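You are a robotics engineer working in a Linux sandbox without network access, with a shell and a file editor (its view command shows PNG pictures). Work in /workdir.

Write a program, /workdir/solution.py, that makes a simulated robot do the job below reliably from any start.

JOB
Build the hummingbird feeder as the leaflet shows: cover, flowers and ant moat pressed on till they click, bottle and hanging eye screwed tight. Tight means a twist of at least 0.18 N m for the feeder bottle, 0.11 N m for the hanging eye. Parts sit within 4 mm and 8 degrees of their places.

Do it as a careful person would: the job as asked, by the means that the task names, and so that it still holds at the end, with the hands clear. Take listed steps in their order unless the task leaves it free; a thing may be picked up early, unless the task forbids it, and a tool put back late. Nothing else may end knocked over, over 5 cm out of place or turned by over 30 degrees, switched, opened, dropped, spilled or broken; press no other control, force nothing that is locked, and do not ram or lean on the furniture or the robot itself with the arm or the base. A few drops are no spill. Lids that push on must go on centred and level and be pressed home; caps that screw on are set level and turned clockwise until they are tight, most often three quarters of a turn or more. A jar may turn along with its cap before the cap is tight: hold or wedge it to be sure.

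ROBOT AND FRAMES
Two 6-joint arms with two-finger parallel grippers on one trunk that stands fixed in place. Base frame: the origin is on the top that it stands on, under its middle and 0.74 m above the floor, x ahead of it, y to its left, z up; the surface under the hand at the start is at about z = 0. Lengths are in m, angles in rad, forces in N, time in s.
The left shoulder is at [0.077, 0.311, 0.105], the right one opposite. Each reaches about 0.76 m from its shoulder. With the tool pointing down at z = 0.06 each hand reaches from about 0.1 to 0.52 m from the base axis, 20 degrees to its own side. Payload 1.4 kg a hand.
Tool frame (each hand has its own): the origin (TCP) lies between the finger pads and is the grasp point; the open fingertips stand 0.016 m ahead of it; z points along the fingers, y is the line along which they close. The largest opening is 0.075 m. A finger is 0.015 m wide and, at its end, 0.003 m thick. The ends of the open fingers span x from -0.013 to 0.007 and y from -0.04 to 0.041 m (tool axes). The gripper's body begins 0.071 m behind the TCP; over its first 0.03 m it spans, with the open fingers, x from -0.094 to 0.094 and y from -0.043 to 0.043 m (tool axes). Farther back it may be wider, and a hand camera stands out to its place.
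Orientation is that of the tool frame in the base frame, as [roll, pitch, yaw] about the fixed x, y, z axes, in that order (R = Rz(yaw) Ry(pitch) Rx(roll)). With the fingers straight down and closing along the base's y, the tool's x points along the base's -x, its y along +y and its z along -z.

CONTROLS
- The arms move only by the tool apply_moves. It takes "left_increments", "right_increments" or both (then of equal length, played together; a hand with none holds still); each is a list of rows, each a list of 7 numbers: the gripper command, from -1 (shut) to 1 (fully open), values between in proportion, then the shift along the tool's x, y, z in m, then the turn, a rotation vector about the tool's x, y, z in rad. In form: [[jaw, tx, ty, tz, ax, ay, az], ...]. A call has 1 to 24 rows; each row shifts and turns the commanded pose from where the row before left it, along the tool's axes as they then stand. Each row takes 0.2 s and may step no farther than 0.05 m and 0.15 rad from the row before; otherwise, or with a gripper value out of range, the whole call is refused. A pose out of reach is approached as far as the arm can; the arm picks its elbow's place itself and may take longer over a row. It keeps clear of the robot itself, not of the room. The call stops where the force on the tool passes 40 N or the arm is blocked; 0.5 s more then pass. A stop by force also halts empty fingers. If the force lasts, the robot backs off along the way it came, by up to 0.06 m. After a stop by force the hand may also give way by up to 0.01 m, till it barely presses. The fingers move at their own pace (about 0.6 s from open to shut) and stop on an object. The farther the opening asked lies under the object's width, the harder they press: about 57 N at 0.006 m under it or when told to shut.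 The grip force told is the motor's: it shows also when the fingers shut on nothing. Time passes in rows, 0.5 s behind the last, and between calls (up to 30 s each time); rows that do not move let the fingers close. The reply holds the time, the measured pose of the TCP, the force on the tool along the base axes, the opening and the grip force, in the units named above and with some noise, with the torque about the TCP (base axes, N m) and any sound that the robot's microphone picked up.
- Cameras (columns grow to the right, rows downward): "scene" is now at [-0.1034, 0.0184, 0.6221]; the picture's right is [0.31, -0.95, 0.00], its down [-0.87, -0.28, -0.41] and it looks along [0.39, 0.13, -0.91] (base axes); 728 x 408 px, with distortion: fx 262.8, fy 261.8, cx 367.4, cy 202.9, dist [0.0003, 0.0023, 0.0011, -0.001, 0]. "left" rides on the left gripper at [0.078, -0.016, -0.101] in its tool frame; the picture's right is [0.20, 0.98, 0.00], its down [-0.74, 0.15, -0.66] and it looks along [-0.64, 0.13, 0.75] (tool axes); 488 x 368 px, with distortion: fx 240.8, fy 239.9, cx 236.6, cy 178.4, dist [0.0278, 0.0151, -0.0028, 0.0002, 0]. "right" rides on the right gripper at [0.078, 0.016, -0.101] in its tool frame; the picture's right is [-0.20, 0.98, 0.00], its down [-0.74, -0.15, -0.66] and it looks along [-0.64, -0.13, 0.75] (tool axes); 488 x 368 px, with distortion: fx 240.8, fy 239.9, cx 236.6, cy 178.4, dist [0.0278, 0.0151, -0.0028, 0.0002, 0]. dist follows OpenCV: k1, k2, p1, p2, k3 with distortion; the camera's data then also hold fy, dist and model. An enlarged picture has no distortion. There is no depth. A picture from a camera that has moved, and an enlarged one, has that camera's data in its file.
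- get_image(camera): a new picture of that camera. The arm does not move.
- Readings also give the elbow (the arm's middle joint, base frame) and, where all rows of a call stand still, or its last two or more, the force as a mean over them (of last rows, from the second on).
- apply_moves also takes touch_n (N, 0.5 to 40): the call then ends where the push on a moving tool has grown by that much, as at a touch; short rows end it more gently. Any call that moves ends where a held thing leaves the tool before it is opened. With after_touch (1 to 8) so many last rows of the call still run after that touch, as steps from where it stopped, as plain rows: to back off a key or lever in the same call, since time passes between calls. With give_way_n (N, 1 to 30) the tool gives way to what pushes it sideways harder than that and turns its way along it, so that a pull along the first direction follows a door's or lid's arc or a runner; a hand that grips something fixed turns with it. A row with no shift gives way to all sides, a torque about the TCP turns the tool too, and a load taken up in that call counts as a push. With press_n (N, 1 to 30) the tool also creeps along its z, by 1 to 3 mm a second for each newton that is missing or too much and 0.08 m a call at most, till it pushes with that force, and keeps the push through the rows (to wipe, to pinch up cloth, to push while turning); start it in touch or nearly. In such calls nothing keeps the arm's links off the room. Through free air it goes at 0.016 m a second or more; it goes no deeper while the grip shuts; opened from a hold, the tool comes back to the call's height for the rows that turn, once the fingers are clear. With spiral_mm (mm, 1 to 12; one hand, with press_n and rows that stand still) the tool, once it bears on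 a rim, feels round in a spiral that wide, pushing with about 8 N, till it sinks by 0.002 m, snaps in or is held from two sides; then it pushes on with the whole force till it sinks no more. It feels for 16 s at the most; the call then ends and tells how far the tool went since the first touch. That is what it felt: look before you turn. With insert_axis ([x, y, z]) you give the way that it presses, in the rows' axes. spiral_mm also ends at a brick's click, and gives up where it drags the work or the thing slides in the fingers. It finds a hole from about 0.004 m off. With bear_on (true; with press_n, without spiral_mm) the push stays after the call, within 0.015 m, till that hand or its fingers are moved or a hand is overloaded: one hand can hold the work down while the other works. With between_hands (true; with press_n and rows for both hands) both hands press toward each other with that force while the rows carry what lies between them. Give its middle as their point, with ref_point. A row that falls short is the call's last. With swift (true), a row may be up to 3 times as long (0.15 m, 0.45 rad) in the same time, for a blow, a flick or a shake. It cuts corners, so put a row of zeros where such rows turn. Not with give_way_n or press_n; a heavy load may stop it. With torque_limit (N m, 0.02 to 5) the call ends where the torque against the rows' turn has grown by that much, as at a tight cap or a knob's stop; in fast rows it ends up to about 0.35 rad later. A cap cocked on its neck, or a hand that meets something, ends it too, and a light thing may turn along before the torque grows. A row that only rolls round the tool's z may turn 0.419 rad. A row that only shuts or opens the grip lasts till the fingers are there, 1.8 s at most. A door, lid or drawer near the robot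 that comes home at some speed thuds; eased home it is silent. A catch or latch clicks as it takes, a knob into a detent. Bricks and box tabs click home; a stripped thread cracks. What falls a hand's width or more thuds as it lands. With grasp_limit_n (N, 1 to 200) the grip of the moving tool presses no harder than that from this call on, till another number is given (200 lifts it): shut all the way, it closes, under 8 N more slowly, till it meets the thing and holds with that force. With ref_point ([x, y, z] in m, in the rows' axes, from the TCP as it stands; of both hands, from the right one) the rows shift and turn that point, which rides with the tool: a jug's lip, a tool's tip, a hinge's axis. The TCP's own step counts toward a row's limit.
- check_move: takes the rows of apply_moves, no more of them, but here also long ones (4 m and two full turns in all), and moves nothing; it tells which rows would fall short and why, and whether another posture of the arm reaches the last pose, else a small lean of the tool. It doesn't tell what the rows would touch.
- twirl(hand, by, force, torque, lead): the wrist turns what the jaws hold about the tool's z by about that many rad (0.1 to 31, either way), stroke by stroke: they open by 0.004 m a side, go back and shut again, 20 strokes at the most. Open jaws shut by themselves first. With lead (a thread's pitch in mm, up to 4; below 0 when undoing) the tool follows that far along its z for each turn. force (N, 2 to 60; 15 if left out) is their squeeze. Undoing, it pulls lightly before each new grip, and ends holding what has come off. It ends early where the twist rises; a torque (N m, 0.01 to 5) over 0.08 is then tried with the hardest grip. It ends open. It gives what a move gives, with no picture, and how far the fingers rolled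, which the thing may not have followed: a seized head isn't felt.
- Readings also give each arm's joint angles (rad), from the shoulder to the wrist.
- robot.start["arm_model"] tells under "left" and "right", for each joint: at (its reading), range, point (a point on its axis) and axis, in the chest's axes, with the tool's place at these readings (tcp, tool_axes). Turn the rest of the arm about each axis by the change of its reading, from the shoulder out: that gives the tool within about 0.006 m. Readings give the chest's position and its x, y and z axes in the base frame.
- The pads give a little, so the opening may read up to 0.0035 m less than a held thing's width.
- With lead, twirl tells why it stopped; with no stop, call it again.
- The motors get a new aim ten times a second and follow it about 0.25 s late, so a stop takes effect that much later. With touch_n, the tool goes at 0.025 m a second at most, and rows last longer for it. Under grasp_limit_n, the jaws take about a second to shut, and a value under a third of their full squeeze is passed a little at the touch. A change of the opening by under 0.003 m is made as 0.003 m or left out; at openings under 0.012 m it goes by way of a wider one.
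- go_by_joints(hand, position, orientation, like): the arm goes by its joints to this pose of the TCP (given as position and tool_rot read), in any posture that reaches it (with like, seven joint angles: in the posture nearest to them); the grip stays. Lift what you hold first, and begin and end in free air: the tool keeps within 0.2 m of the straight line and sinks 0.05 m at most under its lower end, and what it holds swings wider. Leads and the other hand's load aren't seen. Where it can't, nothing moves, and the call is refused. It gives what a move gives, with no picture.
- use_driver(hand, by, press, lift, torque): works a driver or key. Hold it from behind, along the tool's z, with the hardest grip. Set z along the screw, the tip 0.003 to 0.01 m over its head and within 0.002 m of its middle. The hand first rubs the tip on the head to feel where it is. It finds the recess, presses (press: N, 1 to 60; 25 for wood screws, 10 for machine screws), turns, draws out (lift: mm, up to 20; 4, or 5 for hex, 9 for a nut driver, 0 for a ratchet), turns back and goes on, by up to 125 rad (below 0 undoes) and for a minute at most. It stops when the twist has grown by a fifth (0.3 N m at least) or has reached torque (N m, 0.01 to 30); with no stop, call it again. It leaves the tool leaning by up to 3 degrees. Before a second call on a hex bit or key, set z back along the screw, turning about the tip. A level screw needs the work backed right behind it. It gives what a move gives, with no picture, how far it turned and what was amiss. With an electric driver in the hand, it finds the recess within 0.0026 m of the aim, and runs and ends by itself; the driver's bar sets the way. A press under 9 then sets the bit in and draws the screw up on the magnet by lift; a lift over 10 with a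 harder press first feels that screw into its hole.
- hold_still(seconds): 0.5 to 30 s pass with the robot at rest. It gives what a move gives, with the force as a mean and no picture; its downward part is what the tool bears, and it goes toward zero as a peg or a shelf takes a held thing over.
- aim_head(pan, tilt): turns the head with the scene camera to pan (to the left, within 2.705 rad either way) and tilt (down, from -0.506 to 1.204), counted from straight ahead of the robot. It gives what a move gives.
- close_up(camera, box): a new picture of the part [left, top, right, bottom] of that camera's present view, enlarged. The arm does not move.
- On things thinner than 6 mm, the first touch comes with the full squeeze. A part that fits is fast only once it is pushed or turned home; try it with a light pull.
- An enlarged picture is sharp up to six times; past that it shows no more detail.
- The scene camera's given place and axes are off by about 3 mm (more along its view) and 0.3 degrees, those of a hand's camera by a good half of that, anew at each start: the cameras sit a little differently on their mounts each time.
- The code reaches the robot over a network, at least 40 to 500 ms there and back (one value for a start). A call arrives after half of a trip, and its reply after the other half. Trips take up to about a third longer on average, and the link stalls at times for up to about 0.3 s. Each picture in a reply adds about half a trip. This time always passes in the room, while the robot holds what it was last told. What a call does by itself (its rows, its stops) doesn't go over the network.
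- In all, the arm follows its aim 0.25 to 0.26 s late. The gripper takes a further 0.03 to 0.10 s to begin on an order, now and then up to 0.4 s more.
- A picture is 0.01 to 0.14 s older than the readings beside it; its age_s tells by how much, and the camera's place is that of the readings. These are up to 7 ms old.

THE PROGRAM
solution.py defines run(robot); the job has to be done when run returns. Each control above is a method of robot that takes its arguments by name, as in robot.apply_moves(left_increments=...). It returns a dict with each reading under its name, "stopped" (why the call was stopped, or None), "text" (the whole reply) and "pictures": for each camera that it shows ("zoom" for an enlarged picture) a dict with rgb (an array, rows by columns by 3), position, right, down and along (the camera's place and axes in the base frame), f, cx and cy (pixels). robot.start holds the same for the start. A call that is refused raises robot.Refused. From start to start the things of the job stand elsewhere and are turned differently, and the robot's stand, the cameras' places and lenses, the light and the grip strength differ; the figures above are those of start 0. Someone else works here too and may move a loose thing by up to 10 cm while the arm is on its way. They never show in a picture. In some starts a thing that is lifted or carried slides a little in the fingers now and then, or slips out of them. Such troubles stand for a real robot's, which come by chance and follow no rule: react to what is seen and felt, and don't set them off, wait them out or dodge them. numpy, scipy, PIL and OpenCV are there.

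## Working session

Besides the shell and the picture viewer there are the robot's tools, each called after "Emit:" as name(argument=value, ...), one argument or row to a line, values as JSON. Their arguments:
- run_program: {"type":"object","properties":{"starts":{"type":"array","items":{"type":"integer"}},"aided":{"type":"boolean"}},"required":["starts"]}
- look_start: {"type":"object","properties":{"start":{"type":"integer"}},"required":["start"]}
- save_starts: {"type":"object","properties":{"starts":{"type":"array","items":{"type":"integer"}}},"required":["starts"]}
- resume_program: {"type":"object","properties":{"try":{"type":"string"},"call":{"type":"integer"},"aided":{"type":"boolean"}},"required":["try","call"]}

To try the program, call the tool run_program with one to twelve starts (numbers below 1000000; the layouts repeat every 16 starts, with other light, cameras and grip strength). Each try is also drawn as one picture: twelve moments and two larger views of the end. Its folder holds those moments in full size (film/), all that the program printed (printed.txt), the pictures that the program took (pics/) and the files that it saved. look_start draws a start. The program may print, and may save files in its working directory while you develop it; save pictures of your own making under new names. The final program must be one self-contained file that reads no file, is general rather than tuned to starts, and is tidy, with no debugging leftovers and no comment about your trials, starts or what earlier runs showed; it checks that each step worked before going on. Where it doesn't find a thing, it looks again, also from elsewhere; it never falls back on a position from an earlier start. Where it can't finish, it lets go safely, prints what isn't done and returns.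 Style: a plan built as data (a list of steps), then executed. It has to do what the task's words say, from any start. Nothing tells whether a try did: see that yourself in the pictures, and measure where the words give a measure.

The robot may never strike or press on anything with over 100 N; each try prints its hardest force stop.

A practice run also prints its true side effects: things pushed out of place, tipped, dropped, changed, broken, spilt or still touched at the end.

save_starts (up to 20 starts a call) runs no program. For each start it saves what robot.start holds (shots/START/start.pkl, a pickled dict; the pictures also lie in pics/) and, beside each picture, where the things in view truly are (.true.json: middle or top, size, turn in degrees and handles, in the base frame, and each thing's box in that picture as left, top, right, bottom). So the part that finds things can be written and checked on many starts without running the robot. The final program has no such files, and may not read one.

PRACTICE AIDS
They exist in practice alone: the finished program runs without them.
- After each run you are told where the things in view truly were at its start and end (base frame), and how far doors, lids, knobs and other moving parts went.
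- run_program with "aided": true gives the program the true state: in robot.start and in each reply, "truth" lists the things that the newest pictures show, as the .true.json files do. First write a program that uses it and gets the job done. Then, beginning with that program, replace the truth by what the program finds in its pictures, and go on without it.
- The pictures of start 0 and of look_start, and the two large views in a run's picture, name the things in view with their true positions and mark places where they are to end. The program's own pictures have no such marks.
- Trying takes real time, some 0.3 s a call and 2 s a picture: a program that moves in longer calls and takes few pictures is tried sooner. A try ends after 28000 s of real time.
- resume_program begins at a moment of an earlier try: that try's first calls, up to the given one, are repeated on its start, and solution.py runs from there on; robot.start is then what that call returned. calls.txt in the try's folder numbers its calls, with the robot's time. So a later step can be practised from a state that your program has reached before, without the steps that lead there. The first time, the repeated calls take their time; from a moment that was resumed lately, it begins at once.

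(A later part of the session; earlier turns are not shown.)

```bash
cd /workdir && ls -la . src dev tmp runs | head -150 && wc -l src/*.py
```

```text
.:
total 44
drwxr-xr-x  9 agent agent 4096 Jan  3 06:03 .
drwxr-xr-x 22 root  root  4096 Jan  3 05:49 ..
drwxr-xr-x  3 agent agent 4096 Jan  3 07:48 dev
-rw-r--r--  1 agent agent  799 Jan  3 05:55 mont.py
drwxr-xr-x  2 agent agent 4096 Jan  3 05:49 pics
drwxr-xr-x 25 agent agent 4096 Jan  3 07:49 runs
drwxr-xr-x 17 agent agent 4096 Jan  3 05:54 shots
-rw-r--r--  1 agent agent  918 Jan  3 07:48 solution.py
drwxr-xr-x  3 agent agent 4096 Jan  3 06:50 src
drwxr-xr-x  3 agent agent 4096 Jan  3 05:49 start0
drwxr-xr-x  2 agent agent 4096 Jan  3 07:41 tmp

dev:
total 60
drwxr-xr-x 3 agent agent 4096 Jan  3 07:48 .
drwxr-xr-x 9 agent agent 4096 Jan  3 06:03 ..
drwxr-xr-x 2 agent agent 4096 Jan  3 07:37 __pycache__
-rw-r--r-- 1 agent agent 2653 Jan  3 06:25 ba.py
-rw-r--r-- 1 agent agent  476 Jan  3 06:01 data.py
-rw-r--r-- 1 agent agent 4386 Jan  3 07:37 dev.py
-rw-r--r-- 1 agent agent  325 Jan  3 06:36 ed.py
-rw-r--r-- 1 agent agent 1482 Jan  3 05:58 kin0.py
-rw-r--r-- 1 agent agent 1329 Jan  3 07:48 lag.py
-rw-r--r-- 1 agent agent 5178 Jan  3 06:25 models0.py
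-rw-r--r-- 1 agent agent 2813 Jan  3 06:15 rig0.py
-rw-r--r-- 1 agent agent  642 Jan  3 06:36 tr.py
-rw-r--r-- 1 agent agent 1352 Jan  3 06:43 viz.py

runs:
total 100
drwxr-xr-x 25 agent agent 4096 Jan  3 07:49 .
drwxr-xr-x  9 agent agent 4096 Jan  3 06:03 ..
drwxr-xr-x  4 agent agent 4096 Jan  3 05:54 002_start0
drwxr-xr-x  4 agent agent 4096 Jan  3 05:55 003_start0
drwxr-xr-x  4 agent agent 4096 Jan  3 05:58 004_start0
drwxr-xr-x  4 agent agent 4096 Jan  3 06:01 005_start0
drwxr-xr-x  4 agent agent 4096 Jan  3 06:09 006_start12
drwxr-xr-x  4 agent agent 4096 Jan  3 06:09 006_start5
drwxr-xr-x  4 agent agent 4096 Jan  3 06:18 007_start12
drwxr-xr-x  5 agent agent 4096 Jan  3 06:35 008_start0
drwxr-xr-x  5 agent agent 4096 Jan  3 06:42 009_start0
drwxr-xr-x  5 agent agent 4096 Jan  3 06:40 009_start1
drwxr-xr-x  5 agent agent 4096 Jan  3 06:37 009_start15
drwxr-xr-x  5 agent agent 4096 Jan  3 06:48 010_start0
drwxr-xr-x  5 agent agent 4096 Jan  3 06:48 010_start15
drwxr-xr-x  5 agent agent 4096 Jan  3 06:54 011_start0
drwxr-xr-x  5 agent agent 4096 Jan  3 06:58 012_start0
drwxr-xr-x  5 agent agent 4096 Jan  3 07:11 013_start0
drwxr-xr-x  5 agent agent 4096 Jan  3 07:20 014_start0
drwxr-xr-x  5 agent agent 4096 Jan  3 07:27 015_start0
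drwxr-xr-x  5 agent agent 4096 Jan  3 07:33 016_start0
drwxr-xr-x  5 agent agent 4096 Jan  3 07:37 017_start0
drwxr-xr-x  5 agent agent 4096 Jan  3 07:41 018_start0
drwxr-xr-x  5 agent agent 4096 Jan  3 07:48 019_start0
drwxr-xr-x  5 agent agent 4096 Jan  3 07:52 020_start0

src:
total 112
drwxr-xr-x 3 agent agent  4096 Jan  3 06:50 .
drwxr-xr-x 9 agent agent  4096 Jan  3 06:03 ..
drwxr-xr-x 2 agent agent  4096 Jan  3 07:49 __pycache__
-rw-r--r-- 1 agent agent 11068 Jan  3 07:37 a_geometry.py
-rw-r--r-- 1 agent agent  6955 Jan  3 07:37 b_parts.py
-rw-r--r-- 1 agent agent  9785 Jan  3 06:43 c_vision.py
-rw-r--r-- 1 agent agent  5403 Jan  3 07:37 d_belief.py
-rw-r--r-- 1 agent agent 11665 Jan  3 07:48 e_arm.py
-rw-r--r-- 1 agent agent  9561 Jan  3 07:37 f_sight.py
-rw-r--r-- 1 agent agent 10340 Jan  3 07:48 g_motion.py
-rw-r--r-- 1 agent agent  4013 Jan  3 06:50 h_setup.py
-rw-r--r-- 1 agent agent  8990 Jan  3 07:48 i_hands.py
-rw-r--r-- 1 agent agent  5290 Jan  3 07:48 j_fit.py

tmp:
total 208304
drwxr-xr-x 2 agent agent      4096 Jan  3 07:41 .
drwxr-xr-x 9 agent agent      4096 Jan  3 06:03 ..
-rw-r--r-- 1 agent agent     25879 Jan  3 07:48 a.png
-rw-r--r-- 1 agent agent       746 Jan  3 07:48 a.py
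-rw-r--r-- 1 agent agent    158079 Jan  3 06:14 arm_12.pkl
-rw-r--r-- 1 agent agent    158072 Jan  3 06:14 arm_t5.pkl
-rw-r--r-- 1 agent agent    645265 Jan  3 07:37 b.png
-rw-r--r-- 1 agent agent      1947 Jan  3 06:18 b.py
-rw-r--r-- 1 agent agent    755943 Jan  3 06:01 c.png
-rw-r--r-- 1 agent agent       765 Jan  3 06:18 c.py
-rw-r--r-- 1 agent agent   2533263 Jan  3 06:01 d.png
-rw-r--r-- 1 agent agent 111046805 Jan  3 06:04 dishV.pkl
-rw-r--r-- 1 agent agent      4179 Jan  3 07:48 e.py
-rw-r--r-- 1 agent agent       878 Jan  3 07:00 em.py
-rw-r--r-- 1 agent agent     25567 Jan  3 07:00 em0.pkl
-rw-r--r-- 1 agent agent      2141 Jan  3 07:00 em2.py
-rw-r--r-- 1 agent agent       191 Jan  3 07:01 em3.py
-rw-r--r-- 1 agent agent      1070 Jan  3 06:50 p1.py
-rw-r--r-- 1 agent agent  97880122 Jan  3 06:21 parts.pkl
-rw-r--r-- 1 agent agent      1772 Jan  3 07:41 sol_ring.py
  265 src/a_geometry.py
  152 src/b_parts.py
  189 src/c_vision.py
  141 src/d_belief.py
  224 src/e_arm.py
  168 src/f_sight.py
  181 src/g_motion.py
   80 src/h_setup.py
  178 src/i_hands.py
  116 src/j_fit.py
 1694 total
```

```bash
cd /workdir && cat src/a_geometry.py src/b_parts.py
```

```text
import itertools
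from dataclasses import dataclass, field
from functools import lru_cache

import cv2
import numpy as np
from scipy.optimize import least_squares
from scipy.spatial import ConvexHull
from scipy.spatial.transform import Rotation

MM = 0.001
DEG = np.pi / 180
UP = np.array([0.0, 0.0, 1.0])


# --------------------------------------------------------------------------------------
# Rigid motions
# --------------------------------------------------------------------------------------

def rot(vector):
    return cv2.Rodrigues(np.asarray(vector, float))[0]


def rotvec(matrix):
    return Rotation.from_matrix(matrix[:3, :3]).as_rotvec()


def pose(place=(0, 0, 0), turn=None):
    T = np.eye(4)
    T[:3, 3] = place
    if turn is not None:
        T[:3, :3] = turn[:3, :3] if np.ndim(turn) == 2 else rot(turn)
    return T


def spin(angle):
    return pose(turn=[0, 0, angle])


def inv(T):
    return pose(-T[:3, :3].T @ T[:3, 3], T[:3, :3].T)


def apply(T, points):
    return np.asarray(points, float) @ T[:3, :3].T + T[:3, 3]


def nudge(T, step):
    """T shifted by step[:3] and turned about its own origin by step[3:], in its parent's axes."""
    return pose(T[:3, 3] + step[:3], rot(step[3:]) @ T[:3, :3])


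def gap(A, B):
    """The step for which nudge(A, step) is B."""
    return np.r_[B[:3, 3] - A[:3, 3], rotvec(B[:3, :3] @ A[:3, :3].T)]


def raised(T, height):
    return pose(UP * height) @ T


def skew(v):
    return np.array([[0, -v[2], v[1]], [v[2], 0, -v[0]], [-v[1], v[0], 0.0]])


def norm(v):
    return np.linalg.norm(v, axis=-1)


def unit(v):
    v = np.asarray(v, float)
    return v / np.maximum(norm(v), 1e-12)[..., None]


def wrap(angle, period=2 * np.pi):
    return (angle + period / 2) % period - period / 2


def heading(T):
    return np.arctan2(T[1, 0] - T[0, 1], T[0, 0] + T[1, 1])


def lean(T):
    return np.arccos(np.clip(T[2, 2], -1, 1))


def around(count, phase=0.0):
    a = phase + 2 * np.pi * np.arange(count) / count
    return np.c_[np.cos(a), np.sin(a), np.zeros(count)]


def grid(reach, step):
    ticks = np.arange(-round(reach / step), round(reach / step) + 1) * step
    return np.array(list(itertools.product(ticks, ticks, [0.0])))


def line_to(A, B, step):
    """Poses along the straight way from A to B, at most a step (m) apart."""
    whole = gap(A, B)
    count = int(max(norm(whole[:3]), 0.2 * norm(whole[3:])) / step) + 1
    return np.array([nudge(A, whole * (k + 1) / count) for k in range(count)])


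# --------------------------------------------------------------------------------------
# Shapes: the edges that a thing shows, and the solids that hide edges behind them
# --------------------------------------------------------------------------------------

class Shape:
    """Built in millimetres, used in metres. An edge sample is a point, its tangent, the normals
    of the two faces that meet there, the radius of its rounding, whether it is a crease and
    whether it has the shape's colour."""

    def __init__(self, colour=None, spacing=1.0):
        self.colour = colour
        self.spacing = spacing
        self.edges = np.zeros((0, 15))
        self.lathes = []
        self.triangles = np.zeros((0, 3, 3))

    def _add(self, frame, points, tangent, first, second, rounding, crease):
        R = frame[:3, :3]
        columns = [apply(frame, points) * MM]
        columns += [np.broadcast_to(v, points.shape) @ R.T for v in (tangent, first, second)]
        columns += [np.full((len(points), 1), float(v)) for v in (rounding * MM, crease, bool(self.colour))]
        self.edges = np.vstack([self.edges, np.hstack(columns)])
        low, high = self.edges[:, :3].min(0), self.edges[:, :3].max(0)
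        self.centre = (low + high) / 2
        self.plain = self.edges[:, 14].all()
        self.radius = (norm(self.edges[:, :3] - self.centre) + self.edges[:, 12]).max()

    def line(self, a, b, first, second, rounding=0.0, crease=True, frame=np.eye(4)):
        a, b = np.asarray(a, float), np.asarray(b, float)
        count = int(norm(b - a) / self.spacing + 0.713)
        if count:
            along = (np.arange(count)[:, None] + 0.5) / count
            self._add(frame, a + along * (b - a), unit(b - a), first, second, rounding, crease)
        return self

    def circle(self, radius, z, first=(0, 1), second=(0, 1), crease=True, frame=np.eye(4)):
        out = around(int(2 * np.pi * radius / self.spacing) + 6)
        self._add(frame, out * radius + UP * z, np.cross(UP, out), out * first[0] + UP * first[1],
                  out * second[0] + UP * second[1], 0, crease)
        return self

    def lathe(self, profile, opaque=True, frame=np.eye(4)):
        """A solid of revolution; the (radius, z) profile runs anticlockwise."""
        corners = np.array(profile, float)
        ends = np.roll(corners, -1, 0)
        normals = unit((ends - corners)[:, ::-1] * [1, -1])
        out, before, after = around(120), around(120, -np.pi / 120), around(120, np.pi / 120)
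        for i, (a, b, n) in enumerate(zip(corners, ends, normals)):
            if a[0] > 0:
                self.circle(*a, normals[i - 1], n, normals[i - 1] @ n < 0.85, frame)
            count = int(abs(b[1] - a[1]) / self.spacing + 0.213)
            for k in range(count if a[0] + b[0] > 0 else 0):
                r, z = a + (b - a) * (k + 0.5) / count
                self._add(frame, out * r + UP * z, UP * n[0] - out * n[1],
                          before * n[0] + UP * n[1], after * n[0] + UP * n[1], 0, False)
        if opaque:
            self.lathes.append((np.linalg.inv(pose(frame[:3, 3] * MM, frame)), corners * MM, ends * MM))
        return self

    def loft(self, rings, rounding=0.0, frame=np.eye(4), opaque=True, creased=True):
        """A solid through anticlockwise rings of corners, lowest first, grown by its rounding."""
        rings = np.array(rings, float)
        creased = creased and not rounding
        for k, (low, high) in enumerate(zip(rings, rings[1:])):
            normals = unit(np.cross(np.roll(low, -1, 0) - low, high - low))
            for i, n in enumerate(normals):
                j = (i + 1) % len(low)
                if k == 0:
                    self.line(low[i], low[j], n, -UP, rounding, creased, frame)
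                if k == len(rings) - 2:
                    self.line(high[i], high[j], n, UP, rounding, creased, frame)
                crease = creased and normals[i - 1] @ n < 0.5
                self.line(low[i], high[i], normals[i - 1], n, rounding, crease, frame)
            if opaque:
                self.hull(np.vstack([low, high]), frame)
        return self

    def prism(self, outline, bottom, top, rounding=0.0, frame=np.eye(4), opaque=True):
        return self.loft([[(x, y, z) for x, y in outline] for z in (bottom, top)], rounding, frame, opaque)

    def rod(self, a, b, radius, across):
        """A round bar; across is any direction square to it."""
        sides = around(4)[:, :2] @ [across, unit(np.cross(np.subtract(b, a), across))]
        for i in range(4):
            self.line(a, b, sides[i - 1], sides[i], radius, False)
        corners = around(8)[:, :2] @ sides[:2] * radius * 0.97
        return self.hull(np.vstack([corners + a, corners + b])) if radius > 1 else self

    def box(self, x, y, z, rounding=0.0, frame=np.eye(4)):
        (x0, x1), (y0, y1), (z0, z1) = [(min(v) + rounding, max(v) - rounding) for v in (x, y, z)]
        self.prism([(x0, y0), (x1, y0), (x1, y1), (x0, y1)], z0, z1, rounding, frame, opaque=False)
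        return self.block(*[(min(v) + 0.3 * rounding, max(v) - 0.3 * rounding) for v in (x, y, z)], frame)

    def block(self, x, y, z, frame=np.eye(4)):
        return self.hull(list(itertools.product(x, y, z)), frame)

    def hull(self, points, frame=np.eye(4)):
        """A convex solid that hides things but has no edges of its own."""
        points = apply(frame, points) * MM
        self.triangles = np.vstack([self.triangles, points[ConvexHull(points).simplices]])
        return self

    def outline(self, eye, rows=None):
        """The edges that face an eye: their rows, points, tangents, outward directions and
        whether they lie on the silhouette. A face seen at a grazing angle mirrors its
        surroundings, so its edges are left out."""
        e = self.edges
        sight = unit(eye - e[:, :3])
        facing1, facing2 = (e[:, 6:9] * sight).sum(1), (e[:, 9:12] * sight).sum(1)
        limb = (facing1 > 0) != (facing2 > 0)
        if rows is None:
            mirrors = (np.maximum(facing1, facing2) < 0.22) & ((e[:, 6:9] * e[:, 9:12]).sum(1) < 0.5)
            rows = np.flatnonzero((limb | (e[:, 13] > 0) & (facing1 > 0)) & ~(mirrors & (e[:, 12] < 2 * MM)))
        e, limb = e[rows], limb[rows]
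        out = unit(e[:, 6:9] + e[:, 9:12])
        side = unit(np.cross(e[:, 3:6], sight[rows]))
        side *= np.sign((side * out).sum(1))[:, None]
        out = np.where(limb[:, None], side, out)
        return rows, e[:, :3] + out * e[:, 12:13], e[:, 3:6], out, limb

    def hides(self, eye, points):
        """Whether the solids lie between the eye and each point."""
        hidden = np.zeros(len(points), bool)
        ray = points - eye
        reach = np.clip(ray @ (self.centre - eye) / (ray * ray).sum(1), 0, 1)
        near = np.flatnonzero(norm(eye + ray * reach[:, None] - self.centre) < self.radius + 2 * MM)
        if not len(near):
            return hidden
        with np.errstate(divide="ignore", invalid="ignore"):
            for frame, a, b in self.lathes:
                hidden[near] |= self._meets_lathe(apply(frame, eye), ray[near] @ frame[:3, :3].T, a, b)
            if len(self.triangles):
                hidden[near] |= self._meets_triangles(eye, ray[near])
        return hidden

    @staticmethod
    def _meets_lathe(eye, ray, starts, ends):
        dd, de, ee = (ray[:, :2] ** 2).sum(1), ray[:, :2] @ eye[:2], eye[:2] @ eye[:2]
        met = np.zeros(len(ray), bool)
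        for (r0, z0), (r1, z1) in zip(starts, ends):
            if abs(z1 - z0) < 1e-5:
                t = (z0 - eye[2]) / ray[:, 2]
                rr = ee + 2 * t * de + t * t * dd
                met |= (t > 0) & (t < 1) & ((rr - r0 * r0) * (rr - r1 * r1) < 0)
            elif r0 + r1 > 0:
                slope = (r1 - r0) / (z1 - z0)
                u, v = r0 + slope * (eye[2] - z0), slope * ray[:, 2]
                a, b = dd - v * v, de - u * v
                root = np.sqrt(b * b - a * (ee - u * u))
                for t in ((-b - root) / a, (-b + root) / a):
                    z = eye[2] + t * ray[:, 2]
                    met |= (t > 0) & (t < 1) & ((z - z0) * (z - z1) < 0)
        return met

    def _meets_triangles(self, eye, ray):
        a = self.triangles[:, 0]
        e1, e2, s = self.triangles[:, 1] - a, self.triangles[:, 2] - a, eye - a
        n = np.cross(e1, e2)
        det = -ray @ n.T
        u, v, t = ray @ np.cross(e2, s).T / det, ray @ np.cross(s, e1).T / det, (s * n).sum(1) / det
        return ((u >= 0) & (v >= 0) & (u + v <= 1) & (t > 0) & (t < 1)).any(1)

from a_geometry import *  # BUILD


# --------------------------------------------------------------------------------------
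# The feeder's parts and the gripper (millimetres; a part's origin is the middle of its lower mating end)
# --------------------------------------------------------------------------------------

FINGERTIP = 16 * MM
WIDEST = 75 * MM
DOWN = pose(turn=np.diag([-1.0, 1.0, -1.0]))
FINGER_SECTIONS = [(-60, -66, 7.6, 3.5, 28), (-41.3, -53, 7.3, 2.2, 19.2),  # z, x from, to, y from, to
                   (-12.1, -29, 6.6, 0.4, 7.4), (16, -5.95, 5.95, 0, 2.6)]


@lru_cache(maxsize=16)
def gripper_shape(opening):
    shape = Shape()
    for side in (1, -1):
        rings = []
        for z, x0, x1, inner, outer in FINGER_SECTIONS:
            y0, y1 = sorted(side * (opening / MM / 2 + y) for y in (inner, outer))
            rings.append([(x0, y0, z), (x1, y0, z), (x1, y1, z), (x0, y1, z)])
        shape.loft(rings, creased=False)
    shape.box((-95, 10), (-60, 60), (-110, -63))
    shape.edges = shape.edges[shape.edges[:, 2] > -38 * MM]
    return shape


def dish_shape():
    shape = Shape("red", 1.2).lathe([(0, 0.9), (58, 0.9), (58, 28), (55.8, 28), (55, 27.2), (55, 4),
                                     (8.95, 4), (8.95, 16), (6.95, 18), (0, 18)])
    half = np.array([(55, -12.4), (69.8, -12.4), (69.8, -3.4), (66.2, -3.4), (66.2, -7.4), (59.2, -7.4)])
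    for frame in (spin(k * np.pi / 2) for k in range(4)):
        shape.box((55, 78), (-12.35, 12.35), (0, 11.75), frame=frame)
        shape.prism(np.vstack([half, half[::-1] * [1, -1]]), 11.75, 24.85, frame=frame, opaque=False)
        for side in (np.array([1, 1]), np.array([-1, -1])):
            shape.block((55, 69.8), side * (7.4, 12.4), (0, 24.85), frame)
            shape.block((66.2, 69.8), side * (3.4, 12.4), (0, 24.85), frame)
            shape.block((57, 79), side * (12, 28), (-1, 8), frame)
    return shape


def valve_shape():
    return Shape(None, 0.8).lathe([(9.35, 0), (27, 0), (27, 3.9), (14, 3.9), (14, 18), (10.1, 18), (9.35, 17.2)])


def perch_shape():
    shape = Shape("green", 0.7).box((29.1, 35.9), (-22, 22), (0, 9.8), 1.7)
    return shape.box((0, 31.5), (-2.7, 2.7), (0, 9.7), 0.1).box((-2.9, 2.9), (-6.95, 6.95), (0, 9.8), 0.6)


def cover_shape():
    shape = Shape("red").lathe([(9, 7), (51, 7), (51, 0), (54.5, 0), (54.5, 7), (66.5, 7), (66.5, 10), (21, 10),
                                (21, 28), (16.2, 28), (15.2, 27), (15.2, 10.7), (9, 10.7)])
    for port in around(4, np.pi / 4) * 42:
        shape.circle(5.1, 10, frame=pose(port))
    return shape


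def flower_shape():
    petals = around(48)[:, :2] * (13.56 + 1.72 * around(8)[np.arange(48) % 8, :1])
    shape = Shape("yellow", 0.7).lathe([(0, 0), (4.7, 0), (4.7, 7.4), (8, 7.4), (8, 16.9), (0, 16.9)])
    shape.prism(petals, 16.9, 19, opaque=False)
    for k in range(0, 24, 8):
        shape.hull([(*petals[k + i], z) for i in (-4, -2, 0, 2, 4, 20, 22, 24, 26, 28) for z in (16.9, 19)])
    return shape


def ring_shape(squash=np.eye(4)):
    return Shape("black", 0.6).lathe([(9, 0), (14.5, 0), (14.5, 4), (9, 4)], frame=squash)


def bottle_shape():
    shape = Shape().lathe([(0, 0), (14.75, 0), (14.75, 21.7), (27.2, 35.4), (28, 42), (28, 87.5), (25.6, 92.4),
                           (12.6, 98.1), (5.9, 98.1), (5.9, 108.3), (5.2, 109), (0, 109)])
    shape.edges[norm(shape.edges[:, :2]) > 17 * MM, 13] = 0
    shape.colour = "red"
    for z, side in itertools.product((48.9, 65.05, 81.2), (1, -1)):
        shape.circle(28.4, z + 0.7 * side, (1, 0.02 * side), (-1, 0.02 * side), crease=False)
    return shape


def moat_shape():
    return Shape("green", 0.8).lathe([(6, 0), (12.5, 0), (12.5, 14), (25, 14), (25, 33), (22, 33), (22, 16), (9, 16),
                                      (9, 33.5), (4.3, 33.5), (4.3, 20), (0, 20), (0, 12), (6, 12)])


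def eye_shape():
    shape = Shape("gold", 0.7).lathe([(0, 0), (4, 0), (4, 10), (8, 10), (8, 14.1), (0, 14.1)])
    loop = around(12)[:, [0, 2, 1]] * 13.3 + UP * 28.5
    for a, b in zip(loop, np.roll(loop, -1, 0)):
        shape.rod(a, b, 2.85, np.array([0.0, 1.0, 0.0]))
    return shape


BOARD_TOP = 14 * MM
BOARD = Shape(spacing=20).box((-60, 60), (-60, 60), (0, BOARD_TOP / MM - 0.3))


@dataclass
class Grip:
    """A way to hold a part: the middle of the contact, the width there, how far the fingertips
    reach past it, the lowest that they may go, and the hand's headings in the part's frame."""
    middle: tuple
    width: float
    depth: float
    lowest: float
    headings: tuple = (0.0,)
    for_fitting: bool = True

    def hand(self, turn, slant):
        """The hand's pose in the part's frame; a slant points the fingers away from the camera."""
        dip = self.middle[2] - self.depth * np.cos(slant) - 6 * abs(np.sin(slant))
        middle = (np.array(self.middle) + UP * max(0.0, self.lowest - dip)) * MM
        return pose(middle) @ spin(turn) @ DOWN @ pose(turn=[0, -slant, 0]) @ pose(UP * (self.depth * MM - FINGERTIP))


@dataclass
class Kind:
    """folds: its rotational symmetry (0 for round). rest: its height where it is laid out.
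    bulk: upright cylinders (x, y, radius, top) that enclose it. entry: how far it sinks from
    first meeting its seat. soft: it goes oval in a grip."""
    name: str
    count: int
    shape: Shape
    folds: int
    rest: float
    bulk: list
    grips: list = field(default_factory=list)
    entry: float = 0.0
    soft: bool = False

    def turns(self):
        """The turns about its axis that leave it looking the same."""
        count = self.folds or 24
        return np.arange(count) * 2 * np.pi / count


KINDS = {kind.name: kind for kind in [
    Kind("dish", 1, dish_shape(), 4, 6, [(0, 0, 58, 28)] + [(x, y, 16, 25) for x, y, _ in around(4) * 58]),
    Kind("cover", 1, cover_shape(), 4, 0, [(0, 0, 66.5, 10), (0, 0, 21, 28)],
         [Grip((0, 0, 21), 41, 8, 12.5, tuple(np.arange(6) * np.pi / 12))], entry=6),
    Kind("moat", 1, moat_shape(), 0, 0, [(0, 0, 25, 33)], [Grip((0, 0, 24), 50, 9, 12)], entry=10),
    Kind("valve", 1, valve_shape(), 0, 0, [(0, 0, 27, 4), (0, 0, 14, 18)], [Grip((0, 0, 13), 28, 7, 6)], entry=14),
    Kind("bottle", 1, bottle_shape(), 0, 4, [(0, 0, 28.5, 98), (0, 0, 6, 109)], [Grip((0, 0, 68), 55.5, 12, 45)], entry=13),
    Kind("perch", 4, perch_shape(), 1, 0, [(0, 0, 8, 10), (17, 0, 8, 10), (32, -12, 10, 10), (32, 12, 10, 10)],
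         [Grip((32.5, 11, 5), 6.8, 4, 1, (np.pi / 2,)), Grip((32.5, -11, 5), 6.8, 4, 1, (-np.pi / 2,)),
          Grip((19.5, 0, 5), 5.4, 4, 1, (np.pi,), False), Grip((12.5, 0, 5), 5.4, 4, 1, (0.0,), False)], entry=13),
    Kind("flower", 4, flower_shape(), 6, 6, [(0, 0, 15, 19)], [Grip((0, 0, 18), 28, 5, 11)], entry=7.4),
    Kind("ring", 1, ring_shape(), 0, 21, [(0, 0, 14.5, 4)], [Grip((0, 0, 3), 29, 2, 1)], entry=17, soft=True),
    Kind("eye", 1, eye_shape(), 2, 4, [(0, 0, 16.5, 45)], [Grip((0, 0, 32), 5.7, 12, 15)], entry=10),
]}
```

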